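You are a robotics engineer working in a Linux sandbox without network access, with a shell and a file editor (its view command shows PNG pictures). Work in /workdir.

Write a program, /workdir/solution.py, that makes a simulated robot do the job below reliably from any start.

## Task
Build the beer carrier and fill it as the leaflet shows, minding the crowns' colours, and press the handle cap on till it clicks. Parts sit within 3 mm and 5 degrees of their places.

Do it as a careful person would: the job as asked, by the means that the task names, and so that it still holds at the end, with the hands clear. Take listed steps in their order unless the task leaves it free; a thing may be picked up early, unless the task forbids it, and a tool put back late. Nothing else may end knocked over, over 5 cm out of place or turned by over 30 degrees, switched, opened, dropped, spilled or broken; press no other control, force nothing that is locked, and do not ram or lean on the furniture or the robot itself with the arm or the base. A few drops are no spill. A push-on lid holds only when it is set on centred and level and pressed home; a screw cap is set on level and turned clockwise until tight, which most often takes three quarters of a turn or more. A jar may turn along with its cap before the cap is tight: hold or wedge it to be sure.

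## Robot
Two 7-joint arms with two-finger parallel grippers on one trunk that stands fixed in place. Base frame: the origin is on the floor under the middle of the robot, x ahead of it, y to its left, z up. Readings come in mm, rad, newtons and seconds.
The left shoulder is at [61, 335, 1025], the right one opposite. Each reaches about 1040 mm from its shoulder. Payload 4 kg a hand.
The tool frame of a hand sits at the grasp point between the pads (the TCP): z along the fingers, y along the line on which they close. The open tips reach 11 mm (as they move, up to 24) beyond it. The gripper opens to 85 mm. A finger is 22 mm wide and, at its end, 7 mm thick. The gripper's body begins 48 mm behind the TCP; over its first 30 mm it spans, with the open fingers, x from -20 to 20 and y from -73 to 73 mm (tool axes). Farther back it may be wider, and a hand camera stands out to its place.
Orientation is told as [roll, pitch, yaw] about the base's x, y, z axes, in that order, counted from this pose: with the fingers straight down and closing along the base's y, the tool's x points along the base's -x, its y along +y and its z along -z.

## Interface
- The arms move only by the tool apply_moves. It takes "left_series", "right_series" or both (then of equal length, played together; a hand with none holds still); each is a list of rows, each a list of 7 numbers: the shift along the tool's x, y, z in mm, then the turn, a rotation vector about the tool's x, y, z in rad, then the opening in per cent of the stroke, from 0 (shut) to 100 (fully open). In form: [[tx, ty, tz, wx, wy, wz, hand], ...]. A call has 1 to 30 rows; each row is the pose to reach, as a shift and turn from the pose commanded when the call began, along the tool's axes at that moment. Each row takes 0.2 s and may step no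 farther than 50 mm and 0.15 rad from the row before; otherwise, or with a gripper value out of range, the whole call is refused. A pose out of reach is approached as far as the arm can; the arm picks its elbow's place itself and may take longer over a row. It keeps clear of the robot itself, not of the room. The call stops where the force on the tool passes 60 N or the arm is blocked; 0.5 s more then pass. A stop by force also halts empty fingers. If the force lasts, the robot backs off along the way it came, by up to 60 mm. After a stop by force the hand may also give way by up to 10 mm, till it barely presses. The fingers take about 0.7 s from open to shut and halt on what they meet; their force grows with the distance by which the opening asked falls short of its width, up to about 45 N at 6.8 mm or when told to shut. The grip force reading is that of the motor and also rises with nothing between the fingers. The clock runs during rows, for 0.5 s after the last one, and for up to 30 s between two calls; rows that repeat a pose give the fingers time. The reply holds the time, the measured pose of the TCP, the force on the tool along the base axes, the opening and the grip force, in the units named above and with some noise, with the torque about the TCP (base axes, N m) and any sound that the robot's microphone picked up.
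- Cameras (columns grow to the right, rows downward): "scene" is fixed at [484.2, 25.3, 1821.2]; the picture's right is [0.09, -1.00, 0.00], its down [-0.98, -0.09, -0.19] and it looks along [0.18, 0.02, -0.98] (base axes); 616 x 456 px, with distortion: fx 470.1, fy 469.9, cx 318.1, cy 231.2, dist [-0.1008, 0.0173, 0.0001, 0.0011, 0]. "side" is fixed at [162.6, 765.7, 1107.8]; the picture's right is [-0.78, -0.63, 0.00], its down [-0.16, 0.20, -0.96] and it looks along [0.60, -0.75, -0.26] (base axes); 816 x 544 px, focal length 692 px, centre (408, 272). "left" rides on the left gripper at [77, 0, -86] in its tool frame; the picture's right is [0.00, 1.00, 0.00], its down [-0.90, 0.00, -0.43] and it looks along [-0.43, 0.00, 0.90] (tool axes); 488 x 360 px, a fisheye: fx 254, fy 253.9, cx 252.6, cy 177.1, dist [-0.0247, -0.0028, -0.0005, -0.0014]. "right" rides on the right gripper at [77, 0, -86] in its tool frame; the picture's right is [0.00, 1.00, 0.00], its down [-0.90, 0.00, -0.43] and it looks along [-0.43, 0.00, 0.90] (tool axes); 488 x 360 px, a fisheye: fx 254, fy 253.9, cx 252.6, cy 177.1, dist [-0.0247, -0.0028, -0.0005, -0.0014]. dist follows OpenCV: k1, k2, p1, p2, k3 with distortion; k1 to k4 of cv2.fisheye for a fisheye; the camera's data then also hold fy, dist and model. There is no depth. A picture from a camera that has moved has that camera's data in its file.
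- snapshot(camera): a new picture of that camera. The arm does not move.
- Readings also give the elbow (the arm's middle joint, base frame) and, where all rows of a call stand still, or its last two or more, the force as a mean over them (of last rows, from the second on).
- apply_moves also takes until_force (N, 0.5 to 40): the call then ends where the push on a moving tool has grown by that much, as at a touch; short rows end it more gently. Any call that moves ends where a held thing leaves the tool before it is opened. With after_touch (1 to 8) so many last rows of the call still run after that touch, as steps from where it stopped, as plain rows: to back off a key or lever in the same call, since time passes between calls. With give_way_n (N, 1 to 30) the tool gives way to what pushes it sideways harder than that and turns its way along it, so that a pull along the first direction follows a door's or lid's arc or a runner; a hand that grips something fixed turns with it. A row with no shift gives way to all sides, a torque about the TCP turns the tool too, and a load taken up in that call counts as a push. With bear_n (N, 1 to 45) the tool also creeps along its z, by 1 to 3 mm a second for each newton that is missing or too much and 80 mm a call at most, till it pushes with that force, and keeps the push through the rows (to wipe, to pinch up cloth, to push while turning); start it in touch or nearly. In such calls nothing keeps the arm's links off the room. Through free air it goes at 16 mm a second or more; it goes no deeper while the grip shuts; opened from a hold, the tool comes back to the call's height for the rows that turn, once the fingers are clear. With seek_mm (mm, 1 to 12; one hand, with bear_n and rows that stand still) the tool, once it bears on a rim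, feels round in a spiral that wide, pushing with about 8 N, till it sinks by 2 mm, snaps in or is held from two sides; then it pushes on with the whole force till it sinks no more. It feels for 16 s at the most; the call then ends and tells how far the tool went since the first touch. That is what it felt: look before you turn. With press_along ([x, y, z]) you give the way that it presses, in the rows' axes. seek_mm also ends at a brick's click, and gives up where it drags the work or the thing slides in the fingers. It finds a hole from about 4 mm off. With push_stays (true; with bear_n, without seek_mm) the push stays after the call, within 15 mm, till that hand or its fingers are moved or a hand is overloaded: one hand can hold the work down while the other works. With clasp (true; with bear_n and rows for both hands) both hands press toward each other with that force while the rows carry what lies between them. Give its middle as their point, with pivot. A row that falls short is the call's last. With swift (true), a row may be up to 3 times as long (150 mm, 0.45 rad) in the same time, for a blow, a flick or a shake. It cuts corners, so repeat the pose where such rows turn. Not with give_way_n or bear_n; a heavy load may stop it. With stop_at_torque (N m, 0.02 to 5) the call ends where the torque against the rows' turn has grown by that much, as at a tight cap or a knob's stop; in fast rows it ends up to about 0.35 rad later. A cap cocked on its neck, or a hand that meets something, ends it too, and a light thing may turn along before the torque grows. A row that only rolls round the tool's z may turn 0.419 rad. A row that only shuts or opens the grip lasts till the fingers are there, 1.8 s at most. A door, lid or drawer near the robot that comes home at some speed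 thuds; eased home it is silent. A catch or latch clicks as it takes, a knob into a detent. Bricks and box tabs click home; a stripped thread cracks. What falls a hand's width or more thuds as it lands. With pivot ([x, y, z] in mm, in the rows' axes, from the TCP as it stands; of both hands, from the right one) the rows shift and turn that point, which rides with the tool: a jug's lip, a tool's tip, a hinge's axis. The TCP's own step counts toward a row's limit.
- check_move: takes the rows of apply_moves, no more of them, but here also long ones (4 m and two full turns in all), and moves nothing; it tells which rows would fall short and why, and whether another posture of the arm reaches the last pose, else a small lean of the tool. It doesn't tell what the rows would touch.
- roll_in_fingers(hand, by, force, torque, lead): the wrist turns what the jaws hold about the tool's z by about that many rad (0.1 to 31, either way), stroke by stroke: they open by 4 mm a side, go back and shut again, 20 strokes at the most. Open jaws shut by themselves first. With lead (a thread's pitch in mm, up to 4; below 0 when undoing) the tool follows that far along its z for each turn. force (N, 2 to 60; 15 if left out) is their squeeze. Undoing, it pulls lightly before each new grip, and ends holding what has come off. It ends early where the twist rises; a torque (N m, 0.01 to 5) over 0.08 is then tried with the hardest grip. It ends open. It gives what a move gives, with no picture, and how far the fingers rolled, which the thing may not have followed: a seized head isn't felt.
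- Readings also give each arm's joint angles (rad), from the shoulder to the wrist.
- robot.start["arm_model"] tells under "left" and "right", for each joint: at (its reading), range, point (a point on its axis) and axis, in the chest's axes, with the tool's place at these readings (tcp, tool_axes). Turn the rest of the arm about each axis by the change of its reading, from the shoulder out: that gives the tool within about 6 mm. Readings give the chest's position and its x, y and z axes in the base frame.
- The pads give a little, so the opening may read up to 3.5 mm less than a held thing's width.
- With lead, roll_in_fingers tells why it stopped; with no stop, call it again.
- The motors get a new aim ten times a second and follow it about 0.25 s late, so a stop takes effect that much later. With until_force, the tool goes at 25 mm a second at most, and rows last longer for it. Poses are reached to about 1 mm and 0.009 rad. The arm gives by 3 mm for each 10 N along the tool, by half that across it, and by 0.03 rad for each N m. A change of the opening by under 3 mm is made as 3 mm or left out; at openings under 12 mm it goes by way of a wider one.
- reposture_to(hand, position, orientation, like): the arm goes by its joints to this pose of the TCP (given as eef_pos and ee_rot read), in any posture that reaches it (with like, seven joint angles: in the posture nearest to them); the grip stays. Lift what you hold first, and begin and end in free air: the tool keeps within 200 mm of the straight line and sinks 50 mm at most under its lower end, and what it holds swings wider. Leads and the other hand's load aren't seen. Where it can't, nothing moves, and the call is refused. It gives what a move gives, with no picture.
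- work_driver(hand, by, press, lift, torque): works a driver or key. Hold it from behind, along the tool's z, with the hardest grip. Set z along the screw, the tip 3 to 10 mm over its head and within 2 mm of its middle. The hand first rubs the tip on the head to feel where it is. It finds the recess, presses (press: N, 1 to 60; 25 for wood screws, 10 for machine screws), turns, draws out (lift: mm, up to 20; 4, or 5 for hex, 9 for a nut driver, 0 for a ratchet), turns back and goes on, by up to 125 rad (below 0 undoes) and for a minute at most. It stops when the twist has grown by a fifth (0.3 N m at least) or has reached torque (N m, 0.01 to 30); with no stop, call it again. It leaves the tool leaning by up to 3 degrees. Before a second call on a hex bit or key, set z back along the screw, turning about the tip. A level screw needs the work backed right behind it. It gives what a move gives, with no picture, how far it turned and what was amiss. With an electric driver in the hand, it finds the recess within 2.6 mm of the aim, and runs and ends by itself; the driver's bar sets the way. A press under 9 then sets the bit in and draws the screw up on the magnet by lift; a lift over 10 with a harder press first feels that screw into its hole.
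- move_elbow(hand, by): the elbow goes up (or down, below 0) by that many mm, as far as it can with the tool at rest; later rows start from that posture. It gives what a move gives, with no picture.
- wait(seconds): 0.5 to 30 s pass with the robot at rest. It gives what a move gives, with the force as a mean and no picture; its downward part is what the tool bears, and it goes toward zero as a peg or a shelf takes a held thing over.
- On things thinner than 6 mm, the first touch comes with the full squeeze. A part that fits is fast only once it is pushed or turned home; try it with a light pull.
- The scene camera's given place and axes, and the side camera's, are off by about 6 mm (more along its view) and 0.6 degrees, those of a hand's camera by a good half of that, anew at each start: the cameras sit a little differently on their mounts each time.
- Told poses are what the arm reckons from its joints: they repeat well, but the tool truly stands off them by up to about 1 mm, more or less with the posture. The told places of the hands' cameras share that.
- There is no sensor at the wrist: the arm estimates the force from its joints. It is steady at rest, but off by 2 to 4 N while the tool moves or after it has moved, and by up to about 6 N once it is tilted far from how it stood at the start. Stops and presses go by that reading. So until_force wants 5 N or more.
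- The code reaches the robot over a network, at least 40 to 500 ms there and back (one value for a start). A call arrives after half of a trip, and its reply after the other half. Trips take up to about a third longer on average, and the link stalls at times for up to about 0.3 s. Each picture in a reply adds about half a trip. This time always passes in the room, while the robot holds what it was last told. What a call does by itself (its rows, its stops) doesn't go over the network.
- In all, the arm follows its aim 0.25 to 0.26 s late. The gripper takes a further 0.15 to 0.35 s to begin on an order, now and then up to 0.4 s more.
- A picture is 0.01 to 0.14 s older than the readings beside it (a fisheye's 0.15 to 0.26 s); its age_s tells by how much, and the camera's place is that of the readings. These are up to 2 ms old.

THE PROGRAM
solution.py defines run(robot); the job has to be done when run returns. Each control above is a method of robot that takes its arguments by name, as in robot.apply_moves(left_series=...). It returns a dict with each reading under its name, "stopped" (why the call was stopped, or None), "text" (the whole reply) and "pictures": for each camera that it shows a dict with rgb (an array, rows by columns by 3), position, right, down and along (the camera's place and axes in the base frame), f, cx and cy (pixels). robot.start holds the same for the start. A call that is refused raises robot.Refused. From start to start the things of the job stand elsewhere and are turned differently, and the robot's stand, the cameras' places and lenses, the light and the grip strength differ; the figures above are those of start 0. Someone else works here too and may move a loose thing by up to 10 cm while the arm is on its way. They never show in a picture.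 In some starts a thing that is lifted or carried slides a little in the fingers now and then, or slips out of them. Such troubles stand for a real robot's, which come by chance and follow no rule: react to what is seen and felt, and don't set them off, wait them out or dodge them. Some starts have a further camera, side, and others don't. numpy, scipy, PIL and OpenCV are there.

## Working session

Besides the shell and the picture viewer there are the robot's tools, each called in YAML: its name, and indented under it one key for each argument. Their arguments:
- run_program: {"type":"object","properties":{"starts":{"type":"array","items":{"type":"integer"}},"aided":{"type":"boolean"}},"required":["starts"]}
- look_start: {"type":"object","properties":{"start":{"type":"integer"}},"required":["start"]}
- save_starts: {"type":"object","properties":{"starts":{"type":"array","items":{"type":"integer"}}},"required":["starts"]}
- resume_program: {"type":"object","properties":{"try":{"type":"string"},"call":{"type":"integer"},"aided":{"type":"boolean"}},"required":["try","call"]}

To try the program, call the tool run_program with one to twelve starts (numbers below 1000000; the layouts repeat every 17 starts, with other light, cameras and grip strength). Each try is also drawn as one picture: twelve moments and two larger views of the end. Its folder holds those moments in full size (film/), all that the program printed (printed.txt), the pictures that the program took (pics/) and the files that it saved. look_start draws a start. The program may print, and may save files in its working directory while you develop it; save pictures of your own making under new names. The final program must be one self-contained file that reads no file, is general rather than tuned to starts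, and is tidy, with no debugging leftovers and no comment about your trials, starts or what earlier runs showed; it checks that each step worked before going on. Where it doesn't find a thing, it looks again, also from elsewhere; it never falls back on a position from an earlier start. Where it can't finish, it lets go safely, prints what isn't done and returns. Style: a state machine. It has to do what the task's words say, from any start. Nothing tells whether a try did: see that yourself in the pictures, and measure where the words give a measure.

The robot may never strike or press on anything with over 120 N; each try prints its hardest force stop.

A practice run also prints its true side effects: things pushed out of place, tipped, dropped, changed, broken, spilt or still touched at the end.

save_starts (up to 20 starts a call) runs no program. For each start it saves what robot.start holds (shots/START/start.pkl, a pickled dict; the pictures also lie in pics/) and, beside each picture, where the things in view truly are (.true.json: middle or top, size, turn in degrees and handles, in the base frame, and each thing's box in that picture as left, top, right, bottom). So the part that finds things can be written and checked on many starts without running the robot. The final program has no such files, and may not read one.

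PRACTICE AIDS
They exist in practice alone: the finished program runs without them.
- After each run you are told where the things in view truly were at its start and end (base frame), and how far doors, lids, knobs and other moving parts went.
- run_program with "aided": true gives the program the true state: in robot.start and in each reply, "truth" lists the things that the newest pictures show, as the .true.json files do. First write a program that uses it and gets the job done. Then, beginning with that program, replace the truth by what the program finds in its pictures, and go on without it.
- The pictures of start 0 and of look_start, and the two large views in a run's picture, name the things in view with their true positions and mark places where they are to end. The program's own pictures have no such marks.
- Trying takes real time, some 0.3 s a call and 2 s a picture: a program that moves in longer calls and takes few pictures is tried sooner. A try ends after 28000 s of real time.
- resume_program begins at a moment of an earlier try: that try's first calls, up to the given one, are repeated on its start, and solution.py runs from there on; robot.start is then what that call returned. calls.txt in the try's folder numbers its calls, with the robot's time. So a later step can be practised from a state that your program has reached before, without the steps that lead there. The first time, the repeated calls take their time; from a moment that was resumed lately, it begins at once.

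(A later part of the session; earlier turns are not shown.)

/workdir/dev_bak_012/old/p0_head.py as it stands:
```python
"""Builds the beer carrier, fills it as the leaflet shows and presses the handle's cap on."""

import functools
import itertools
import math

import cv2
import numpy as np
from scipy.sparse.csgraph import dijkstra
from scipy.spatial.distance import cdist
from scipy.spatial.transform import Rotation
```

```bash
cd /workdir/dev; cat p5_arms.py
```

```text
# ----------------------------------------------------------------------------
# Arms: kinematics, clearance and moves
# ----------------------------------------------------------------------------

class Trouble(Exception):
    """A step did not work as it should; it may be tried again."""


class Slipped(Trouble):
    """The thing in the hand has left it."""


class NoWay(Trouble):
    """An arm finds no clear way to where it is wanted."""


def euler_rotation(axis, angles):
    return Rotation.from_euler(axis, np.reshape(angles, (-1, 1))).as_matrix()


class Kinematics:
    """The seven-joint arm; every method takes many postures or poses at once."""

    def __init__(self, start, hand):
        model, chest = start["arm_model"][hand], np.array(start["chest position"])
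        self.home, self.limits = np.array(model["at"]), np.array(model["range"])
        self.points, self.axes = np.array(model["point"]) + chest, unit(np.array(model["axis"]))
        self.tool = pose(np.array(model["tcp"]) + chest,
                         Rotation.from_matrix(np.array(model["tool_axes"]).T).as_matrix())
        self.cross = np.cross(self.axes[:, None], np.eye(3)).transpose(0, 2, 1)
        tool, points, axes = (a[0] for a in self.forward(np.zeros((1, 7))))
        self.senses = np.sign(axes[:, 1] + axes[:, 2])
        self.shoulder, self.stretched = points[1], tool[:3, :3]
        self.upper, self.fore, self.hand = np.diff([points[1, 2], points[3, 2], points[5, 2], tool[2, 3]])

    def forward(self, postures):
        """Tool poses, and a point on each joint's axis with that axis."""
        count = len(postures)
        rotation, origin = np.tile(np.eye(3), (count, 1, 1)), np.zeros((count, 3))
        points, axes = np.empty((count, 7, 3)), np.empty((count, 7, 3))
        for i in range(7):
            points[:, i], axes[:, i] = rotation @ self.points[i] + origin, rotation @ self.axes[i]
            angle = (postures[:, i] - self.home[i])[:, None, None]
            k = self.cross[i]
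            rotation = rotation @ (np.eye(3) + np.sin(angle) * k + (1 - np.cos(angle)) * (k @ k))
            origin = points[:, i] - rotation @ self.points[i]
        tools = np.tile(np.eye(4), (count, 1, 1))
        tools[:, :3, :3], tools[:, :3, 3] = rotation @ self.tool[:3, :3], rotation @ self.tool[:3, 3] + origin
        return tools, points, axes

    def reach(self, postures, goal, rounds=3):
        """Move the joints as little as it takes to the goal, as the arm itself does; also tells success."""
        for done in range(rounds + 1):
            tools, points, axes = self.forward(postures)
            turns = Rotation.from_matrix(goal[:3, :3] @ tools[:, :3, :3].transpose(0, 2, 1)).as_rotvec()
            miss = np.c_[(goal[:3, 3] - tools[:, :3, 3]) / 300, turns]
            if done < rounds:
                slopes = np.concatenate([np.cross(axes, tools[:, None, :3, 3] - points) / 300, axes], 2)
                gram = slopes.transpose(0, 2, 1) @ slopes + 2e-4 * np.eye(6)
                postures = postures + (slopes @ np.linalg.solve(gram, miss[..., None]))[..., 0]
        inside = ((postures > self.limits[:, 0] + 0.06) & (postures < self.limits[:, 1] - 0.06)).all(1)
        return postures, inside & (np.linalg.norm(miss, axis=1) < 0.004)

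    def spans(self, goal):
        """Whether the wrist lies within the arm's span for this tool pose."""
        return 200 < np.linalg.norm(goal[:3, 3] - self.hand * goal[:3, 2] - self.shoulder) < self.upper + self.fore - 14

    def postures(self, goal):
        """Postures for a tool pose with the elbow on the upper side, the easiest first, and their strain."""
        if not self.spans(goal):
            return np.zeros((0, 7)), np.zeros(0)
        wrist = goal[:3, 3] - self.hand * goal[:3, 2]
        span = np.linalg.norm(wrist - self.shoulder)
        way = (wrist - self.shoulder) / span
        along = (span ** 2 + self.upper ** 2 - self.fore ** 2) / (2 * span)
        above = unit(UP - way[2] * way)
        swivel = np.radians([0, 15, -15, 30, -30, 45, -45, 65, -65])
        upper = along * way + math.sqrt(self.upper ** 2 - along ** 2) * (
            np.cos(swivel)[:, None] * above + np.sin(swivel)[:, None] * np.cross(way, above))
        q = np.zeros((len(swivel), 7))
        ahead = np.where(upper @ (way * [1, 1, 0]) < 0, -1, 1)
        q[:, 0] = np.arctan2(ahead * upper[:, 1], ahead * upper[:, 0])
        q[:, 1] = ahead * np.arccos(upper[:, 2] / self.upper)
        frame = euler_rotation("z", q[:, 0]) @ euler_rotation("y", q[:, 1])
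        fore = np.einsum("nij,ni->nj", frame, (span * way - upper) / self.fore)
        q[:, 2], q[:, 3] = np.arctan2(fore[:, 1], fore[:, 0]), np.arccos(np.clip(fore[:, 2], -1, 1))
        frame = frame @ euler_rotation("z", q[:, 2]) @ euler_rotation("y", q[:, 3])
        rest = frame.transpose(0, 2, 1) @ goal[:3, :3] @ self.stretched.T
        q[:, 4] = np.arctan2(rest[:, 1, 2], rest[:, 0, 2])
        q[:, 5] = np.arccos(np.clip(rest[:, 2, 2], -1, 1))
        q[:, 6] = np.arctan2(rest[:, 2, 1], -rest[:, 2, 0])
        q = np.vstack([q, q * [1, 1, 1, 1, 1, -1, 1] + [0, 0, 0, 0, np.pi, 0, np.pi]])
        q, reached = self.reach(wrap(q * self.senses, 2 * np.pi), goal)
        room = np.minimum(q - self.limits[:, 0], self.limits[:, 1] - q)
        strain = (np.tile(swivel, 2) ** 2 + 0.08 * q[:, 4] ** 2 + 0.3 * q[:, 2] ** 2
                  + 8 * (np.maximum(0.45 - room, 0) ** 2).sum(1)
                  + 10 * (np.maximum([0.7, 0.4] - np.abs(q[:, [3, 5]]), 0) ** 2).sum(1))
        order = [i for i in np.argsort(strain) if reached[i]]
        return q[order], strain[order]


def between(a, b, share):
    return a @ nudge(offset(a, b) * share)


def stations(poses, step):
    """Poses along the straight ways through the given ones, without the first."""
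    found = []
    for a, b in zip(poses, poses[1:]):
        way = offset(a, b)
        turn_step = np.clip(step / 150, 0.02, 0.12)
        count = max(1, math.ceil(np.linalg.norm(way[:3]) / step), math.ceil(np.linalg.norm(way[3:]) / turn_step))
        found += [a @ nudge(way * (i + 1) / count) for i in range(count)]
    return found


def placed(balls, poses):
    """The balls (rows of centre and radius) at each of the poses."""
    poses = np.asarray(poses)
    centres = balls[:, :3] @ poses[:, :3, :3].transpose(0, 2, 1) + poses[:, None, :3, 3]
    return np.c_[centres.reshape(-1, 3), np.tile(balls[:, 3], len(poses))]


def crowding(things, balls):
    """The least gap between things and balls (rows of centre and radius), told up to 30 mm."""
    return min([thing.clearance(balls) for thing in things] + [30.0])


class Arm:
    """One arm of the rig with its hand, and what that holds."""

    def __init__(self, rig, name, side):
        self.rig, self.name, self.side = rig, name, side
        self.kinematics = Kinematics(rig.reading, name)
        self.opening = min(100.0, self.gap / 0.85)
        self.aim = self.tool
        self.hand = Thing(name + " hand", gripper_solid(round(self.gap)), self.tool)
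        self.mount = Mount(View(rig.reading["pictures"][name]), self.tool)
        self.held, self.width = None, 0.0

    @property
    def tool(self):
        axes = Rotation.from_euler("xyz", self.rig.reading[self.name + "_ee_rot"]).as_matrix() @ TOOL_AT_REST
        return pose(self.rig.reading[self.name + "_eef_pos"], axes)

    @property
    def posture(self):
        return np.array(self.rig.reading[self.name + "_joint angles"], float)

    @property
    def gap(self):
        return self.rig.reading[self.name + "_finger_gap"]

    @property
    def force(self):
        return np.array(self.rig.reading[self.name + "_wrist_force"], float)

    @property
    def other(self):
        return self.rig.left if self is self.rig.right else self.rig.right

    # -- clearance --

    def balls(self, postures, gap=None, tools=None):
        """Balls that cover the hand and the arm in each posture."""
        reckoned, joints, _ = self.kinematics.forward(postures)
        tools = reckoned if tools is None else tools
        balls = [placed(gripper_balls(round(self.gap if gap is None else gap)), tools)]
        shares = np.linspace(0, 1, 9)[:, None, None]
        for a, b in ((5, 3), (3, 1)):
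            centres = joints[:, a] * (1 - shares) + joints[:, b] * shares
            radii = np.broadcast_to(np.where(shares == 0, 66.0, 56.0), centres.shape[:2] + (1,))
            balls.append(np.concatenate([centres, radii], 2).reshape(-1, 4))
        return np.vstack(balls)

    def obstacles(self, spare=()):
        carried = self.hand.family
        return [thing for thing in self.rig.things if thing not in carried and thing not in spare]

    def apart(self, balls):
        """The least gap between the balls and the other arm, less a margin."""
        theirs = self.other.balls(self.other.posture[None])
        theirs = np.vstack([theirs[theirs[:, 3] > 12], placed(FINGER_HULL, [self.other.tool])])
        near = ((balls[:, :3] > theirs[:, :3].min(0) - 160) & (balls[:, :3] < theirs[:, :3].max(0) + 160)).all(1)
        if not near.any():
            return 30.0
        return (cdist(balls[near, :3], theirs[:, :3]) - balls[near, 3:] - theirs[:, 3]).min() - 10

    def clearance(self, postures):
        """The least gap that the arm and its load leave in these postures, even if that slides down a little."""
        balls = self.balls(postures)
        if self.held is not None:
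            tools = self.kinematics.forward(postures)[0] @ inverse(self.tool)
            load = placed(self.held.solid.skin, tools @ self.held.pose)
            balls = np.vstack([balls, load, load - (0, 0, 18, 0)])
        return min(crowding(self.obstacles(), balls), self.apart(balls))

    def follow(self, posture, tools):
        """The postures that take the tool through the poses by small steps; None if it can't."""
        path = [posture[None]]
        for tool in tools[1:]:
            following, reached = self.kinematics.reach(path[-1], tool, 2)
            if not reached[0] or np.abs(following - path[-1]).max() > 0.3:
                return None
            path.append(following)
        return np.vstack(path)

    def options(self, ways, gap=None, spare=(), margin=2.0, alone=False, near=None):
        """Yield cost, index and first posture of each way (a cost and poses to pass) that is clear, best first."""
        things, near = self.obstacles(spare), self.posture if near is None else near
        hand = gripper_balls(round(self.gap if gap is None else gap))
        ranked, paths = [], {}
        for index, (cost, poses) in enumerate(ways):
            if all(self.kinematics.spans(t) for t in poses):
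                paths[index] = np.array([poses[0]] + stations(poses, 12.0))
                room = crowding(things, placed(hand, paths[index]))
                if room >= margin:
                    cost += 1.5 / (room - margin + 1)
                    ranked += [(cost + strain + 0.25 * np.abs(posture - near).max(), index, posture)
                               for posture, strain in zip(*self.kinematics.postures(poses[0]))]
        for cost, index, posture in sorted(ranked, key=lambda entry: entry[0]):
            postures = self.follow(posture, paths[index])
            if postures is not None:
                balls = self.balls(postures, gap, paths[index])
                if crowding(things, balls) >= margin and (alone or self.apart(balls) >= margin):
                    yield cost, index, posture

    def route(self, goal, margin=12.0, wide=False):
        """Postures that lead to the goal posture by moves of the joints, or None."""
        ends = [self.posture, goal]
        levels = [min(margin, self.clearance(q[None]) - 1.5) for q in ends]
        if self.passable(*ends, *levels, margin):
            return goal[None]
        vias = itertools.chain(self.detours(*ends), self.scatter(*ends) if wide else ())
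        nodes = np.array(ends + [q for q in vias if self.clearance(q[None]) > margin])
        places = self.kinematics.forward(nodes)[0][:, :3, 3]
        lengths = cdist(nodes, nodes, "chebyshev") + cdist(places, places) / 500 + 0.35
        lengths += (self.held is not None) * np.clip((TABLE_FRONT + 30 - places[:, 0]) / 60, 0, 1.5)
        lengths[0, 1] = np.inf
        checked = set()
        for _ in range(1200 if wide else 300):
            total, before = dijkstra(lengths, indices=0, return_predecessors=True)
            if not np.isfinite(total[1]):
                break
            chain = [1]
            while chain[0] != 0:
                chain.insert(0, before[chain[0]])
            for a, b in sorted(zip(chain, chain[1:]), key=min):
                first, last = (levels[i] if i < 2 else margin for i in (a, b))
                if (a, b) not in checked and not self.passable(nodes[a], nodes[b], first, last, margin):
                    lengths[a, b] = np.inf
                    break
                checked.add((a, b))
            else:
                return nodes[chain[1:]]
        return None

    def scatter(self, first, last):
        """Postures strewn round the way between two others, with the hand slanted much as it is at the ends."""
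        chance = np.random.default_rng(0)
        ends = self.kinematics.forward(np.array([first, last]))[0]
        for share in np.linspace(-0.3, 1.3, 90).clip(0, 1):
            like = first + share * (last - first)
            via = self.kinematics.forward(like[None])[0][0]
            lean = np.cross(via[:3, :3] @ between(*ends, share)[2, :3], UP)
            via[:3, :3] = Rotation.from_rotvec(lean + chance.normal(0, (0.06, 0.06, 0.25))).as_matrix() @ via[:3, :3]
            via[:3, 3] = between(*ends, share)[:3, 3] + chance.uniform((-200, -90, -60), (60, 90, 220)) * chance.uniform(0.3, 1.2)
            postures, strain = self.kinematics.postures(via)
            if len(postures):
                yield postures[(np.abs(postures - like).sum(1) + 0.3 * strain).argmin()]

    def detours(self, first, last):
        """Postures above, behind and between two others."""
        ends = self.kinematics.forward(np.array([first, last]))[0]
        vias = []
        for like, end in zip((first, last), ends):
            vias += [(like, shift(x, 0, z) @ end) for x, z in (
                (0, 50), (0, 115), (-20, 165), (-60, 60), (-60, 190), (-150, 240), (-140, 10), (-130, -140))]
            vias += [(like, end @ shift(z=-70)), (like, shift(z=70) @ end @ shift(z=-120))]
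        for share in (0.25, 0.5, 0.75):
            like = first + share * (last - first)
            middle = self.kinematics.forward(like[None])[0][0]
            middle[:3, 3] = between(*ends, share)[:3, 3]
            if self.held is not None:
                lean = np.cross(middle[:3, :3] @ between(*ends, share)[2, :3], UP)
                middle[:3, :3] = Rotation.from_rotvec(lean).as_matrix() @ middle[:3, :3]
            vias += [(like, shift(x, 0, z) @ middle) for x, z in ((0, 30), (-60, 120), (-150, 200), (-170, 0), (-150, -90))]
        for like, via in vias:
            postures, strain = self.kinematics.postures(via)
            if len(postures):
                yield postures[(np.abs(postures - like).sum(1) + 0.3 * strain).argmin()]

    def passable(self, a, b, first, last, margin):
        """Whether the joints may go straight from a to b; near the ends smaller gaps will do."""
        coarse = self.kinematics.forward(a + np.linspace(0, 1, 9)[:, None] * (b - a))[0]
        places = coarse[:, :3, 3]
        straight = places[0] + np.linspace(0, 1, 9)[:, None] * (places[-1] - places[0])
        if np.linalg.norm(places - straight, axis=1).max() > 150 or places[:, 2].min() < straight[:, 2].min() - 35:
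            return False
        if self.held is not None:
            ups = (coarse @ self.held.seat)[:, :3, :3].transpose(0, 2, 1) @ UP
            swing = np.arccos(np.clip(ups @ ups[[0, -1]].T, -1, 1))
            if swing.sum(1).max() > swing[0, 1] + 0.45:
                return False
        length = np.linalg.norm(np.diff(places, axis=0), axis=1).sum() + 120 * np.abs(b - a).max()
        shares = np.linspace(0, 1, int(length / 14) + 3)
        path = a + shares[:, None] * (b - a)
        zones = np.where(shares * length < 45, 0, np.where((1 - shares) * length < 45, 2, 1))
        return all(self.clearance(path[zones == zone]) >= least
                   for zone, least in ((1, margin), (0, min(first, last)), (2, last)) if (zones == zone).any())

    # -- moves --

    def travel(self, ways, gap=None, spare=(), margin=2.0, thorough=True):
        """Go to the beginning of the best of the ways that is clear; returns its index."""
        options = list(itertools.islice(self.options(ways, gap, spare, margin), 8))
        for wide in (False, True) if thorough else (False,):
            for _, index, posture in options[:4] if wide else options:
                chain = self.route(posture, wide=wide)
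                if chain is not None:
                    goals = list(self.kinematics.forward(chain)[0][:-1]) + [ways[index][1][0]]
                    if all(self.swing(goal, like) for goal, like in zip(goals, chain)):
                        return index
        raise NoWay(f"the {self.name} arm finds no clear way")

    def swing(self, goal, like, halvings=3):
        """Go by the joints to a pose, in smaller parts if the robot refuses the whole; tells whether it went."""
        angles = Rotation.from_matrix(goal[:3, :3] @ TOOL_AT_REST).as_euler("xyz")
        try:
            self.rig.call("reposture_to", hand=self.name, position=goal[:3, 3].tolist(),
                          orientation=angles.tolist(), like=like.tolist())
        except self.rig.robot.Refused:
            middle = (self.posture + like) / 2
            return (halvings > 0 and self.swing(self.kinematics.forward(middle[None])[0][0], middle, halvings - 1)
                    and self.swing(goal, like, halvings - 1))
        arrived = np.linalg.norm(self.tool[:3, 3] - goal[:3, 3]) < 4 and not self.rig.reading["stopped"]
        self.aim = goal if arrived else self.tool
        self.check_hold()
        if not arrived:
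            self.line(shift(z=25) @ self.aim, step=5, until_force=20)
            raise Trouble(f"the {self.name} arm was stopped on its way")
        return True

    def rows(self, poses):
        return {self.name + "_series": [offset(self.aim, t).tolist() + [self.opening] for t in poses]}

    def line(self, *goals, step=20.0, **guard):
        """Move straight through the poses, by step mm a row; tells whether the move ran to its end."""
        ahead = stations([self.aim, *goals], step)
        while ahead:
            poses, ahead = ahead[:30], ahead[30:]
            stopped = self.rig.call("apply_moves", **self.rows(poses), **guard)["stopped"]
            self.aim = self.got_to(poses) if stopped else poses[-1]
            self.check_hold()
            if stopped:
                return False
        return True

    def got_to(self, poses):
        """The pose commanded after a stop: on the way, as far along as the tool got."""
        way = np.array([self.aim] + stations([self.aim, *poses], 0.1))
        misses = np.linalg.norm(way[:, :3, 3] - self.tool[:3, 3], axis=1)
        return way[misses.argmin()] if misses.min() < 4 else self.tool

    def open_to(self, gap):
        if abs(gap - 0.85 * self.opening) > 0.5 or abs(gap - self.gap) > 3:
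            self.opening = min(100.0, gap / 0.85)
            self.rig.call("apply_moves", **self.rows([self.aim] * 2))

    def check_hold(self):
        if self.held is not None and self.gap < self.width - 4.0:
            thing, self.held = self.held, None
            thing.rest_on(None, thing.pose, LOOSE)
            raise Slipped(f"the {thing.name} slipped out of the {self.name} hand")


class Rig:
    """The robot, its newest readings and the things that are known to be round it."""

    def __init__(self, robot):
        self.robot, self.reading = robot, robot.start
        self.arms = self.left, self.right = Arm(self, "left", 1), Arm(self, "right", -1)
        self.things = []
        self.at_rest, self.snaps = True, 0

    def call(self, control, **arguments):
        self.reading = getattr(self.robot, control)(**arguments)
        self.at_rest = control == "wait"
        self.snaps += any(line.startswith("heard") and ("snap" in line or "click" in line)
                          for line in self.reading["text"].splitlines())
        for arm in self.arms:
            arm.hand.solid = gripper_solid(round(arm.gap))
            arm.hand.move_to(arm.tool)
        return self.reading

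    def together(self, goals):
        """Move both hands a short way at once."""
        rows = {}
        for arm, goal in goals.items():
            rows.update(arm.rows([between(arm.aim, goal, share) for share in (0.5, 1.0, 1.0)]))
        stopped = self.call("apply_moves", **rows)["stopped"]
        for arm, goal in goals.items():
            arm.aim = arm.tool if stopped else goal

    def rest(self):
        if not self.at_rest:
            self.call("wait", seconds=0.5)

    def view(self, arm):
        self.rest()
        picture = self.robot.snapshot(camera=arm.name)["pictures"][arm.name]
        view = View(picture, arm.mount)
        view.hands = [Thing(each.hand.name, each.hand.solid, each.tool) for each in self.arms]
        return view
```

```bash
cd /workdir/dev; cat p6_kit.py p7_scene.py
```

```text
# ----------------------------------------------------------------------------
# How the parts are handled, and the leaflet's steps
# ----------------------------------------------------------------------------

Grip = collections.namedtuple("Grip", "cost tool width")
Kind = collections.namedtuple("Kind", "name solid symmetries grips slack lift play engaged")

HALF_TURNS = [np.eye(4), turn("z", 180)]
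SPINS = [turn("z", degrees) for degrees in range(0, 360, 20)]
ROLLS = [turn("x", degrees) for degrees in range(0, 360, 12)]


def tip_reach(tilt):
    """How far the fingertips' leading corner lies ahead of the TCP, measured level."""
    return 22 * math.sin(math.radians(tilt)) + 11 * math.cos(math.radians(tilt))


def top_grips(places, height, tilts, best, width):
    return [Grip(abs(tilt - best) / 30 + 0.2 * i, hand_pose((x, 0, height), 0, tilt), width)
            for i, x in enumerate(places) for tilt in tilts]


def peg_grips():
    """Beside a panel a peg is held by its narrow sides, leaning away; elsewhere its faces will do."""
    leaning = [Grip((tilt - 4) / 30, hand_pose((0, tip_reach(tilt) - 2.5, 46.5), 90, -tilt), 22) for tilt in (28, 34, 40)]
    return leaning + top_grips((0,), 49, (0, 15, 30, 45), 30, 12)


# Of each kind: how much wider the fingers open (slack), how far it is lifted off its tray, how it can be out of
# its seat (play), and from how far above that seat it can only go home (engaged).
BOARD_HANDLING = (16, 75, (0.7, 0.5, 3, 0.01, 0.02, 0.004), 25)
FLOORS = Kind("floor", FLOOR, HALF_TURNS, [
    Grip(abs(tilt) / 40, hand_pose((x, 117 + 0.2 * abs(tilt), 31), azimuth, tilt), 30)
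    for x in (TENON_X, -TENON_X) for azimuth, tilt in ((-90, 5), (-90, 20), (-90, 35), (90, -10), (90, -30))], 20, 0, LOOSE, 0)
PANELS = Kind("end panel", PANEL, HALF_TURNS, top_grips((0,), 232, (12, 20, 28, 36), 20, 9),
              13, 45, (0.5, 3, 0.5, 0.02, 0.003, 0.015), 0)
RAILS = Kind("side rail", RAIL, HALF_TURNS, top_grips((0, -12), 54, (5, 15, 25), 15, 6), *BOARD_HANDLING)
CROSS_DIVIDERS = Kind("cross divider", CROSS_DIVIDER, HALF_TURNS, top_grips((-30, -36), 56, (15, 25, 35), 25, 6), *BOARD_HANDLING)
LONG_DIVIDERS = Kind("long divider", LONG_DIVIDER, HALF_TURNS, top_grips((0, -9), 54, (0, 10, 18), 10, 6), *BOARD_HANDLING)
PEGS = Kind("peg", PEG, HALF_TURNS, peg_grips(), 11, 60, (0.6, 0.6, 3, 0.015, 0.015, 0.015), 13)
BOTTLES = Kind("bottle", BOTTLE, SPINS, top_grips((0,), 167, (0, 12, 24, 36), 12, 28), 22, 35, (2, 2, 2, 0.005, 0.005, 0.001), 30)
HANDLES = Kind("handle", HANDLE, ROLLS, [
    Grip(abs(tilt - 10) / 30, hand_pose((-3 - tip_reach(tilt), 0, 9), 0, tilt), 30) for tilt in (0, 10, 20, 30)],
    14, 45, (3, 0.5, 0.5, 0.001, 0.003, 0.003), 0)
CAPS = Kind("cap", CAP, SPINS, top_grips((0,), 27, (0, 12), 0, 30), 16, 45, (0.7, 0.7, 3, 0.015, 0.015, 0.001), 0)


class Part(Thing):
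    """A thing that the hands move."""

    def __init__(self, kind, anchor=None, seat=np.eye(4), play=LOOSE):
        super().__init__(kind.name, kind.solid)
        self.kind, self.colour = kind, None
        self.pose = self.rest_on(anchor, seat, play).expected

    def relabel(self, symmetry):
        """Describe the same body by axes that are turned by one of its symmetries."""
        self.pose, self.seat, self.pivot = self.pose @ symmetry, self.seat @ symmetry, inverse(symmetry) @ self.pivot

    def slips(self):
        """Poses into which the held part may have slid down, or swung round the pads under its weight."""
        pads = self.anchor.pose @ shift(z=8)
        lever = apply(self.pose, self.solid.box.mean(0)) - pads[:3, 3]
        hang = math.degrees(math.atan2(np.cross(UP, lever) @ pads[:3, 1], -lever[2]))
        swings = np.sign(hang) * np.arange(0, abs(hang) + 0.1, 7) if np.linalg.norm(lever) > 25 else [0]
        return [shift(z=-drop) @ pads @ turn("y", swing) @ inverse(pads) @ self.pose
                for drop in (0, 7, 14, 21, 28) for swing in swings]


class Step:
    """One part's way into its seat, as poses in the floor's frame; at some of them (looks) its hold is measured.

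    A step without looks only stands the part aside, for a later step that has it as its source."""

    def __init__(self, name, kind, hands, seat, *leads, looks=(1,), colour=None, source=None):
        self.name, self.kind, self.hands, self.looks, self.colour = name, kind, hands, looks, colour
        self.way, self.source = [lead @ seat for lead in leads] + [seat], source
        self.part = None

    @property
    def seat(self):
        return self.way[-1]

    @property
    def aside(self):
        return not self.looks

    def shortfall(self, place):
        """How far the foot of a part at this place has yet to go along the last stretch of the way."""
        foot = self.kind.solid.box * (1, 0, 0) * (self.kind is not PANELS)
        return ((apply(place, foot) - apply(self.seat, foot)) @ unit((self.way[-2] - self.seat)[:3, 3])).max()


def leaflet_steps():
    """The leaflet's steps; before them two pegs go to the left, where the panels will not be in their way."""
    left, right = ("left",), ("right",)
    ends, sides = (("right", -1), ("left", 1)), (("far", 1), ("near", -1))
    crowns = {"far": ("yellow", "black", "red"), "near": ("red", "black", "yellow")}
    ready = {(side, "left"): Step(f"peg for the {side} left hole", PEGS, left + right, spot, shift(z=35), looks=())
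             for side, spot in (("far", shift(148, 120)), ("near", upright((165, 15, 0), 15)))}
    steps = list(ready.values())
    steps += [Step(f"{end} end panel", PANELS, left, shift(0, y * PANEL_Y), *(shift(0, 42 * y, z) for z in (42, 14, 1)))
              for end, y in ends]
    steps += [Step(f"{side} {end} peg", PEGS, (end,), shift(x * TENON_X, y * PEG_Y, 5),
                   shift(0, 12 * y, 52), shift(0, 4 * y, 27), shift(z=23), source=ready.get((side, end)))
              for end, y in ends for side, x in sides]
    steps += [Step(f"{side} side rail", RAILS, left, upright((x * RAIL_X, 0, BOARD_Z), 90), shift(z=95), shift(z=68))
              for side, x in sides]
    steps += [Step(f"{end} cross divider", CROSS_DIVIDERS, left, shift(0, y * CROSS_Y, BOARD_Z), shift(z=95), shift(z=68))
              for end, y in ends]
    steps += [Step("long divider", LONG_DIVIDERS, left, upright((0, 0, BOARD_Z), 90),
                   *(shift(x, 0, z) @ turn("z", yaw) for x, z, yaw in ((-75, 98, 20), (-75, 72, 20), (0, 70, 20), (0, 68, 0))),
                   looks=(1, 2))]
    steps += [Step(f"{colour} bottle of the {side} row", BOTTLES, right, shift(x * RAIL_X / 2, y, FLOOR_TOP),
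                   shift(x=-110 - x * RAIL_X / 2, y=-0.15 * y, z=98), shift(z=86), looks=(0, 1), colour=colour)
              for side, x in sides for colour, y in zip(crowns[side], (65.9, 0, -65.9))]
    steps += [Step("handle", HANDLES, left, upright((0, PANEL_Y + 4.6, HANDLE_Z), -90), shift(y=243), looks=(0,))]
    steps += [Step("handle cap", CAPS, right, shift(0, -PANEL_Y - 7.3, HANDLE_Z) @ turn("x", 90), shift(y=-30), looks=(0,))]
    return steps
# ----------------------------------------------------------------------------
# The scene: where the things are, as the hand cameras tell
# ----------------------------------------------------------------------------

IN_HOLDER = (1.5, 0.4, 0.3, 0.005, 0.002, 0.004)
STANDING = (3.0, 3.0, 0.3, 0.002, 0.002, 0.05)
IN_HAND = (1.5, 0.25, 1.5, 0.005, 0.025, 0.005)
FITTED = (0.35, 0.35, 0.25, 0.004, 0.002, 0.003)
SURE, PLAIN = 0.55, 0.92


class Lost(Trouble):
    """A thing is not where it was."""

    def __init__(self, thing):
        super().__init__(f"the {thing.name} is not where it was")
        self.thing = thing


class Memory:
    """Where some things and views were at a moment."""

    def __init__(self, things, views=()):
        self.things = [(thing, thing.pose, thing.seat) for thing in things]
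        self.views = [(view, view.pose) for view in views]

    def restore(self):
        for thing, place, seat in self.things:
            thing.pose, thing.seat = place, seat
        for view, place in self.views:
            view.pose = place


class Scene:
    """The kit on its rack and mat, and the carrier as it grows on its floor."""

    def __init__(self, rig):
        self.rig = rig
        self.table, self.leaflet = Thing("table", TABLE), Thing("leaflet", LEAFLET, shift(890, 20, TABLE_Z))
        self.floor, self.rack, self.mat = Part(FLOORS), Thing("rack", RACK), Thing("mat", MAT)
        boards = (PANELS, PANELS, RAILS, RAILS, LONG_DIVIDERS, CROSS_DIVIDERS, CROSS_DIVIDERS)
        self.parts = [Part(kind, self.rack, shift(0, y, TRAY_TOP), IN_HOLDER) for kind, y in zip(boards, RACK_ROWS)]
        self.parts += [Part(PEGS, self.mat, shift(PEG_COLUMN, y, TRAY_TOP), IN_HOLDER) for y in PEG_ROWS]
        self.parts += [Part(BOTTLES, self.mat, shift(x, y, TRAY_TOP), STANDING) for x in (20.5, 108.5) for y in (89.3, -0.8, -91)]
        self.parts += [Part(HANDLES, self.mat, upright((-129, 100.3, 29.5), -90), (2, 1, 1, 0.001, 0.005, 0.005)),
                       Part(CAPS, self.mat, shift(-69, -106, TRAY_TOP), STANDING)]
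        self.things = [self.floor, self.rack, self.mat] + self.parts
        self.calibrated = False
        rig.things = [self.table, Thing("things not yet seen", Solid([block(550, 1250, -600, 640, 700, 1005)]))]

    def match(self, views, things):
        return agreement(views, things, self.things)[0]

    def settle(self, views, bases, pinned=False):
        """Fit the bases with their riders to the nearest edges in the views, as the first view's arm reckons."""
        plays = [LEAD_PLAY] + [SECOND_PLAY] * len(views) if self.calibrated else [MOUNT_PLAY] * len(views)
        refine(views, [thing for base in bases for thing in base.family], self.things,
               {} if pinned else dict(zip(views, plays)), FINE if self.calibrated else COARSE)
        for base in bases:
            base.seat = base.pose if base.anchor is None else inverse(base.anchor.pose) @ base.pose

    def fit(self, views, bases, reaches, trust=1.0):
        """Fit the first base, line the views up on it, and fit the other bases in them."""
        for view in views:
            view.pose = view.mounted
        self.locate(views, bases[0], reaches, trust)
        for view in views if len(views) > 1 else ():
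            self.register(view, views, bases[0])
        for base in bases[1:]:
            self.locate(views, base, reaches, trust, pinned=True)
        self.settle(views, bases)

    def locate(self, views, base, reaches, trust=1.0, pinned=False):
        """Fit the base where it is thought to be, or elsewhere if it fits so much better there as to outweigh the doubt."""
        expected = level(base.pose, shift(z=TABLE_Z)) if base in (self.floor, self.rack, self.mat) else base.pose
        hints, base.hints, outset = base.hints, [], Memory([], views)

        def trial(doubt, place):
            outset.restore()
            base.put(place)
            self.settle(views, [base], pinned)
            return support(views, base.family, self.things) - trust * doubt, Memory(base.family, views)

        trials = [trial(0, expected)]
        if self.match(views, base.family) < PLAIN:
            outset.restore()
            starts = [(expected, reach, min(reach, 13)) for reach in reaches] + [(hint, 4.5, 6) for hint in hints]
            trials += [trial(*guess) for guess in self.guesses(views, base, starts)]
            max(trials, key=lambda each: each[0])[1].restore()

    def guesses(self, views, base, starts):
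        """The likeliest poses with their doubts, sought from starts that are given by pose, reach and doubt."""
        lever = np.clip(0.3 * np.linalg.norm(np.diff(base.solid.box, axis=0)), 30, 140)
        spans = (base.play >= np.repeat((1.0, 0.02), 3)) / np.repeat((1.0, lever), 3)
        found = []
        for start, reach, doubt in starts:
            base.put(start)
            for place in search(views, base, self.things, reach * spans, 2 if reach > 5 else 1):
                base.put(place)
                found.append((support(views, base.family, self.things) - doubt, doubt, place))
        return [guess[1:] for guess in sorted(found, key=lambda guess: -guess[0])[:3 if base.riders else 6]]

    def register(self, view, views, base):
        """The arms' told poses disagree a little: try shifting a view that does not see the base as the others do."""
        if self.match([view], base.family) < PLAIN:
            outset = Memory(base.family, views)
            trials = [(support(views, base.family, self.things) + 4, outset)]
            for place in search([view], base, self.things, (6, 6, 5, 0, 0, 0), 2):
                outset.restore()
                if np.linalg.norm((place - base.pose)[:3, 3]) > 1.0:
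                    view.pose = base.pose @ inverse(place) @ view.pose
                    self.settle(views, [base])
                    trials.append((support(views, base.family, self.things), Memory(base.family, views)))
            max(trials, key=lambda each: each[0])[1].restore()

    def follow(self, views, *bases, trust=1.0):
        """Bring the bases up to date from the views; raises Lost for one that these don't bear out."""
        before = Memory([thing for base in bases for thing in base.family])
        self.fit(views, bases, (3.0, 7.0, 16.0), trust)
        for base in bases:
            if self.match(views, base.family) < SURE:
                before.restore()
                raise Lost(base)

    def find(self, view, base, stances, corners):
        """Search a rectangle of the table for a thing with its riders; tells whether it is there."""
        before, results = base.pose, []
        base.rest_on(None, before, LOOSE)
        for place in sweep([view], base, stances, corners, keep=4):
            base.put(place)
            self.fit([view], [base], (7.0,))
            results.append((self.match([view], base.family), base.pose))
        share, place = max(results, key=lambda result: result[0])
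        base.put(place if share > 0.65 else before)
        if share > 0.65:
            self.fit([view], [base], (2.0,))
        return share > 0.65

    def calibrate(self, views, things):
        """Fit how the cameras sit on the hands along with the things, starting from the views as they lie."""
        refine(views, things, self.things, dict.fromkeys(views, ARM_PLAY), COARSE, [arm.mount for arm in self.rig.arms])

    def adopt(self, views):
        """Fit the cameras' mounts and all things for good, and expect the things as they are seen."""
        self.calibrated = True
        for tray in (self.rack, self.mat):
            self.locate(views, tray, (10.0,), pinned=True)
        self.calibrate(views, self.things)
        for thing in self.things:
            thing.seat = thing.pose if thing.anchor is None else level(inverse(thing.anchor.pose) @ thing.pose, thing.seat)

    def crown_colour(self, views, bottle):
        """Read from the top or the skirt of the crown, in the view where glare pales it least."""
        top = np.c_[np.vstack([circle(8, corners=8), circle(3, corners=4)]), np.full(12, 170.5)]
        skirt = np.c_[circle(14.8, corners=24), np.full(24, 166.0)]
        colours = []
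        for view, (points, normals) in itertools.product(views, ((top, UP), (skirt, unit(skirt * (1, 1, 0))))):
            points, eye = apply(bottle.pose, points), view.pose[:3, 3]
            pixels = view.project(points)
            seen = view.shows(pixels) & ((unit(eye - points) * (normals @ bottle.pose[:3, :3].T)).sum(1) > 0.4)
            seen &= ~np.any([thing.blocks(points, eye) for thing in view.hands + self.things], 0)
            if seen.sum() >= 4:
                colours.append(np.median(view.colours(pixels[None])[0][seen], 0))
        if not colours:
            return None
        red, green, blue = max(colours, key=lambda colour: colour[0] - colour[2])
        if red - blue < 60:
            return "black"
        return "yellow" if green - blue > 0.45 * (red - blue) else "red"


def level(place, like):
    """The pose at the height and slant of another."""
    return upright((*place[:2, 3], like[2, 3]), heading(place @ inverse(like))) @ pose(rotation=like[:3, :3])
```

```bash
cd /workdir/dev; cat p0_head.py p1_geometry.py p2_solids.py
```

```text
"""Builds the beer carrier, fills it as the leaflet shows and presses the handle's cap on."""

import collections
import contextlib
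import enum
import functools
import itertools
import math

import cv2
import numpy as np
from scipy.sparse.csgraph import dijkstra
from scipy.spatial.distance import cdist
from scipy.spatial.transform import Rotation
# ----------------------------------------------------------------------------
# Poses (4 x 4 matrices, mm) and cameras
# ----------------------------------------------------------------------------

TOOL_AT_REST = np.diag([-1.0, 1.0, -1.0])
GAMMA = 2.2
UP = np.array([0.0, 0.0, 1.0])
EYE, EYE_SLANT = (77.0, 0.0, -86.0), 25.5


def pose(position=(0, 0, 0), rotation=None):
    t = np.eye(4)
    t[:3, 3] = position
    if rotation is not None:
        t[:3, :3] = rotation
    return t


def shift(x=0.0, y=0.0, z=0.0):
    return pose((x, y, z))


def turn(axis, degrees):
    return pose(rotation=Rotation.from_euler(axis, degrees, degrees=True).as_matrix())


def inverse(t):
    return pose(-t[:3, :3].T @ t[:3, 3], t[:3, :3].T)


def apply(t, points):
    return np.asarray(points, float) @ t[:3, :3].T + t[:3, 3]


def nudge(six):
    """The pose for a shift and a rotation vector."""
    return pose(six[:3], Rotation.from_rotvec(six[3:]).as_matrix())


def offset(a, b):
    """Shift and rotation vector that lead from pose a to pose b, in a's axes."""
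    t = inverse(a) @ b
    return np.r_[t[:3, 3], Rotation.from_matrix(t[:3, :3]).as_rotvec()]


def carried_over(t):
    """The matrix that turns a small nudge of a pose into that of the pose followed by t."""
    back = t[:3, :3].T
    return np.block([[back, back @ np.cross(np.eye(3), t[:3, 3]).T], [np.zeros((3, 3)), back]])


def heading(t):
    """Direction of the pose's x axis seen from above, in degrees."""
    return math.degrees(math.atan2(t[1, 0], t[0, 0]))


def upright(position, degrees):
    return shift(*position) @ turn("z", degrees)


def wrap(degrees, period=360.0):
    return (degrees + period / 2) % period - period / 2


def unit(v):
    return v / np.maximum(np.linalg.norm(v, axis=-1, keepdims=True), 1e-9)


def hand_pose(position, azimuth, tilt):
    """Fingers down, then tilted towards the azimuth; the camera rides on the upper side."""
    return upright(position, azimuth) @ turn("y", -tilt) @ turn("x", 180)


def looking(target, distance, azimuth, tilt, above=12.0):
    """The hand's pose from which its camera has the target so many degrees above the picture's middle."""
    hand = hand_pose((0, 0, 0), azimuth, tilt)
    sight = (hand @ turn("y", above - EYE_SLANT))[:3, 2]
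    return shift(*(np.asarray(target) - distance * sight - apply(hand, EYE))) @ hand


class View:
    """A picture and the camera that took it."""

    def __init__(self, picture, mount=None):
        axes = np.array([picture["right"], picture["down"], picture["along"]], float).T
        self.told = pose(picture["position"], Rotation.from_matrix(axes).as_matrix())
        self.mount = mount
        self.pose = self.mounted
        self.focal = np.array([picture["f"], picture.get("fy", picture["f"])], float)
        self.centre = np.array([picture["cx"], picture["cy"]], float)
        self.fisheye = picture.get("model") == "fisheye"
        self.dist = np.r_[np.asarray(picture.get("dist", []), float), np.zeros(5)][:5]
        self.image = np.asarray(picture["rgb"], np.float32)
        self.linear = (self.image / 255) ** GAMMA
        self.hands = []

    @property
    def mounted(self):
        return self.told if self.mount is None else self.told @ self.mount.pose

    def pixels(self, local):
        """Pixels of points given in the camera's own axes."""
        k = self.dist
        if self.fisheye:
            r = np.hypot(local[..., 0], local[..., 1]) + 1e-9
            a = np.minimum(np.arctan2(r, local[..., 2]), 1.45)
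            a2 = a * a
            bent = a * (1 + a2 * (k[0] + a2 * (k[1] + a2 * (k[2] + a2 * k[3]))))
            flat = local[..., :2] * (bent / r)[..., None]
        else:
            depth = np.maximum(local[..., 2], 1.0)
            x, y = np.clip(local[..., 0] / depth, -1.5, 1.5), np.clip(local[..., 1] / depth, -1.5, 1.5)
            r2 = x * x + y * y
            gain = 1 + r2 * (k[0] + r2 * (k[1] + r2 * k[4]))
            flat = np.stack([x * gain + 2 * k[2] * x * y + k[3] * (r2 + 2 * x * x),
                             y * gain + 2 * k[3] * x * y + k[2] * (r2 + 2 * y * y)], -1)
        return flat * self.focal + self.centre

    def project(self, points):
        return self.pixels(apply(inverse(self.pose), points))

    def ridges(self):
        """For each of eight directions, how much each pixel looks like lying near an edge that runs so."""
        soft = cv2.GaussianBlur(self.image, (0, 0), 1.0)
        gain = np.sqrt(130 / (soft.mean(-1) + 30)) / 8
        across, down = cv2.Sobel(soft, cv2.CV_32F, 1, 0), cv2.Sobel(soft, cv2.CV_32F, 0, 1)
        sizes = [gain * np.linalg.norm(down * math.cos(a) - across * math.sin(a), axis=-1)
                 for a in np.arange(8) * math.pi / 8]
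        maps = []
        for i, size in enumerate(sizes):
            clean = np.maximum(size - sizes[i - 4], 0)
            near = cv2.GaussianBlur(cv2.dilate(clean ** 2 / (clean ** 2 + 7.0 ** 2), np.ones((3, 3))), (0, 0), 1.5)
            maps.append(near - 0.6 * cv2.GaussianBlur(near, (0, 0), 10))
        return np.array(maps)

    def shows(self, pixels, margin=3.0):
        height, width = self.image.shape[:2]
        inside = ((pixels >= margin) & (pixels <= np.array([width, height]) - 1 - margin)).all(-1)
        if self.fisheye:
            inside &= np.linalg.norm((pixels - self.centre) / self.focal, axis=-1) < 1.02
        return inside

    def light(self, pixels):
        """The picture in linear light, sampled at a two-dimensional array of pixels."""
        grid = pixels.astype(np.float32)
        return cv2.remap(self.linear, grid[..., 0], grid[..., 1], cv2.INTER_CUBIC, borderMode=cv2.BORDER_REPLICATE)

    def colours(self, pixels):
        return 255 * np.maximum(self.light(pixels), 0) ** (1 / GAMMA)
# ----------------------------------------------------------------------------
# Solids: every thing is a union of extruded or turned outlines
# ----------------------------------------------------------------------------

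ALONG_Z = np.eye(3)
ALONG_Y = np.array([[1.0, 0, 0], [0, 0, -1], [0, 1, 0]])
ALONG_X = np.array([[0.0, 0, 1], [1, 0, 0], [0, 1, 0]])


class Outline:
    """A flat shape with holes."""

    def __init__(self, border, holes=()):
        self.rings = [self.wound(border, 1)] + [self.wound(hole, -1) for hole in holes]
        self.starts = np.vstack(self.rings)
        self.sides = np.vstack([np.roll(ring, -1, 0) - ring for ring in self.rings])

    @staticmethod
    def wound(ring, sense):
        ring = np.array(ring, float)
        following = np.roll(ring, -1, 0)
        area = np.sum(ring[:, 0] * following[:, 1] - ring[:, 1] * following[:, 0])
        return ring if area * sense > 0 else ring[::-1]

    def encloses(self, flat):
        rel = flat[:, None] - self.starts
        spans = (rel[..., 1] < 0) != (rel[..., 1] < self.sides[:, 1])
        left = (self.sides[:, 0] * rel[..., 1] - self.sides[:, 1] * rel[..., 0]) * self.sides[:, 1] > 0
        return (spans & left).sum(1) % 2 == 1

    def distance(self, flat):
        """Signed distance of points, below zero inside."""
        rel = flat[:, None] - self.starts
        along = np.clip((rel * self.sides).sum(-1) / (self.sides ** 2).sum(-1), 0, 1)
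        gap = np.linalg.norm(rel - along[..., None] * self.sides, axis=-1).min(1)
        return np.where(self.encloses(flat), -gap, gap)

    def meets(self, first, way):
        """Which of the segments touch the shape."""
        rel = self.starts - first[:, None]
        det = way[:, None, 0] * self.sides[:, 1] - way[:, None, 1] * self.sides[:, 0]
        det[np.abs(det) < 1e-9] = 1e-9
        on_way = (rel[..., 0] * self.sides[:, 1] - rel[..., 1] * self.sides[:, 0]) / det
        on_side = (rel[..., 0] * way[:, None, 1] - rel[..., 1] * way[:, None, 0]) / det
        crosses = ((on_way > 0) & (on_way < 1) & (on_side >= 0) & (on_side <= 1)).any(1)
        return crosses | self.encloses(first + way / 2)


def edge_samples(a, b, first, second, sharp, spacing):
    """Rows of point, direction, both faces' normals and whether the edge is sharp."""
    length = np.linalg.norm(b - a)
    trim = 1.0 if length > 6 else 0.0
    count = int(max(1, round((length - 2 * trim) / (spacing if length > 25 else spacing / 2))))
    steps = trim + (np.arange(count) + 0.5) * (length - 2 * trim) / count
    return np.c_[a + np.outer(steps, (b - a) / length), np.tile(np.r_[(b - a) / length, first, second, sharp], (count, 1))]


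def through_box(box, points, eye):
    """The sight lines from the points to the eye, and at which shares of them they enter and leave the box."""
    ray = eye - points
    ray[np.abs(ray) < 1e-6] = 1e-6
    limits = (box[:, None] - points) / ray
    return ray, np.maximum(limits.min(0).max(1), 0), np.minimum(limits.max(0).min(1), 1)


class Shape:
    """Part of a solid; its axes map its own (u, v, depth) to the solid's."""

    def blocks(self, points, eye):
        """Which sight lines from the points to the eye pass through the shape."""
        local = points @ self.axes
        ray, enter, leave = through_box(self.box, local, eye @ self.axes)
        hit = leave > enter
        if hit.any():
            hit[hit] = self.meets(local[hit] + ray[hit] * enter[hit, None], ray[hit] * (leave - enter)[hit, None])
        return hit

    def edges(self, spacing):
        rows = np.vstack([edge_samples(*edge, spacing) for edge in self.lines()])
        rows[:, :12] = (rows[:, :12].reshape(-1, 3) @ self.axes.T).reshape(-1, 12)
        return rows


class Prism(Shape):
    """An outline extruded from low to high."""

    def __init__(self, border, low, high, axes=ALONG_Z, holes=()):
        self.outline, self.low, self.high, self.axes = Outline(border, holes), low, high, axes
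        self.box = np.array([np.r_[self.outline.starts.min(0), low], np.r_[self.outline.starts.max(0), high]])

    def distance(self, points):
        local = points @ self.axes
        across = self.outline.distance(local[:, :2])
        deep = np.maximum(self.low - local[:, 2], local[:, 2] - self.high)
        return np.hypot(np.maximum(across, 0), np.maximum(deep, 0)) + np.minimum(np.maximum(across, deep), 0)

    def meets(self, first, way):
        return self.outline.meets(first[:, :2], way[:, :2])

    def lines(self):
        for ring in self.outline.rings:
            sides = unit(np.roll(ring, -1, 0) - ring)
            normals = np.c_[sides[:, 1], -sides[:, 0], np.zeros(len(ring))]
            for i, corner in enumerate(ring):
                following = ring[(i + 1) % len(ring)]
                yield np.r_[corner, self.low], np.r_[following, self.low], normals[i], -UP, 1
                yield np.r_[corner, self.high], np.r_[following, self.high], normals[i], UP, 1
                yield (np.r_[corner, self.low], np.r_[corner, self.high], normals[i - 1], normals[i],
                       normals[i - 1] @ normals[i] < 0.5)


class Turned(Shape):
    """A profile of (radius, depth) from the axis round to the axis, turned about it."""

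    FACETS = 32

    def __init__(self, profile, axes=ALONG_Z):
        self.profile, self.outline, self.axes = np.array(profile, float), Outline(mirrored(profile)), axes
        (_, low), (radius, high) = self.profile.min(0), self.profile.max(0)
        self.box = np.array([[-radius, -radius, low], [radius, radius, high]])

    @staticmethod
    def flat(local):
        return np.c_[np.hypot(local[:, 0], local[:, 1]), local[:, 2]]

    def distance(self, points):
        return self.outline.distance(self.flat(points @ self.axes))

    def meets(self, first, way):
        along = first[:, None] + np.linspace(0.03, 0.97, 12)[:, None] * way[:, None]
        return self.outline.encloses(self.flat(along.reshape(-1, 3))).reshape(len(first), -1).any(1)

    def lines(self):
        sides = unit(np.diff(self.profile, axis=0))
        normals = np.c_[sides[:, 1], -sides[:, 0]]

        def spun(flat, facet):
            angle = facet * 2 * math.pi / self.FACETS
            return np.array([flat[0] * math.cos(angle), flat[0] * math.sin(angle), flat[1]])

        for facet in range(self.FACETS):
            for i, (corner, following) in enumerate(zip(self.profile, self.profile[1:])):
                if i > 0:
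                    yield (spun(corner, facet), spun(corner, facet + 1), spun(normals[i - 1], facet + 0.5),
                           spun(normals[i], facet + 0.5), normals[i - 1] @ normals[i] < 0.5)
                if abs(corner[1] - following[1]) > 2.5 and min(corner[0], following[0]) > 0:
                    yield (spun(corner, facet), spun(following, facet), spun(normals[i], facet - 0.5),
                           spun(normals[i], facet + 0.5), 0)


class Solid:
    """A union of shapes; crisp tells from their points which edges show well in pictures."""

    def __init__(self, shapes, spacing=4.0, crisp=None):
        self.shapes, self.spacing, self.crisp = shapes, spacing, crisp
        corners = np.vstack([shape.box @ shape.axes.T for shape in shapes])
        self.box = np.array([corners.min(0), corners.max(0)])

    def edges(self):
        """Edge samples, without the seams where two shapes join."""
        kept = []
        for shape in self.shapes:
            rows = shape.edges(self.spacing)
            for other in self.shapes:
                for sense in (1, -1) if other is not shape else ():
                    rows = rows[other.distance(rows[:, :3] + 0.2 * sense * (rows[:, 6:9] - rows[:, 9:12])) > -0.1]
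            kept.append(rows)
        rows = np.vstack(kept)
        return rows if self.crisp is None else rows[self.crisp(*rows[:, :3].T)]

    def skin(self):
        """A few points, as balls without size, that stand for the solid where it is carried."""
        points = np.vstack([shape.edges(10.0)[:, :3] for shape in self.shapes])
        points = points[np.unique(np.floor(points / 9), axis=0, return_index=True)[1]]
        return np.c_[points, np.zeros(len(points))]

    def distance(self, points):
        return np.min([shape.distance(points) for shape in self.shapes], 0)

    def blocks(self, points, eye):
        _, enter, leave = through_box(self.box, points, eye)
        hit = leave > enter
        if hit.any():
            hit[hit] = np.any([shape.blocks(points[hit], eye) for shape in self.shapes], 0)
        return hit


class Thing:
    """A solid at a pose, and where it is expected: within its play of a seat on its anchor."""

    def __init__(self, name, solid, place=None):
        self.name, self.solid, self.pose = name, solid, np.eye(4) if place is None else place
        self.anchor, self.riders, self.hints = None, [], []
        self.seat, self.play, self.pivot = self.pose, np.zeros(6), np.eye(4)

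    def rest_on(self, anchor, seat, play, pivot=np.eye(4)):
        """Without an anchor the seat is in the base frame; the play holds along and about the pivot's axes."""
        if self.anchor is not None:
            self.anchor.riders.remove(self)
        self.anchor, self.seat, self.play, self.pivot = anchor, seat, np.array(play, float), pivot
        if anchor is not None:
            anchor.riders.append(self)
        return self

    @property
    def expected(self):
        return self.seat if self.anchor is None else self.anchor.pose @ self.seat

    @property
    def family(self):
        return [self] + [thing for rider in self.riders for thing in rider.family]

    def move_to(self, place):
        change = place @ inverse(self.pose)
        for thing in self.family:
            moved = change @ thing.pose
            thing.pose = pose(moved[:3, 3], Rotation.from_matrix(moved[:3, :3]).as_matrix())

    def put(self, place):
        """Move it to a place and expect it there from now on, with its riders in their seats."""
        self.move_to(place)
        for rider in self.family[1:]:
            rider.pose = rider.expected
        self.seat = self.pose if self.anchor is None else inverse(self.anchor.pose) @ self.pose

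    def blocks(self, points, eye):
        back = inverse(self.pose)
        return self.solid.blocks(apply(back, points), apply(back, eye))

    def clearance(self, balls, within=30.0):
        """The least gap to any of the balls (rows of centre and radius), told up to a limit."""
        local = apply(inverse(self.pose), balls[:, :3])
        box = self.solid.box
        rough = np.linalg.norm(np.maximum(np.maximum(box[0] - local, local - box[1]), 0), axis=1) - balls[:, 3]
        near = rough < within
        return min(within, (self.solid.distance(local[near]) - balls[near, 3]).min()) if near.any() else within


def rectangle(u0, u1, v0, v1):
    return [(u0, v0), (u1, v0), (u1, v1), (u0, v1)]


def circle(radius, u=0.0, v=0.0, corners=32):
    angles = np.arange(corners) * 2 * np.pi / corners
    return np.c_[u + radius * np.cos(angles), v + radius * np.sin(angles)]


def mirrored(half):
    return list(half) + [(-u, v) for u, v in reversed(half) if u != 0]


def block(x0, x1, y0, y1, z0, z1):
    return Prism(rectangle(x0, x1, y0, y1), z0, z1)
```

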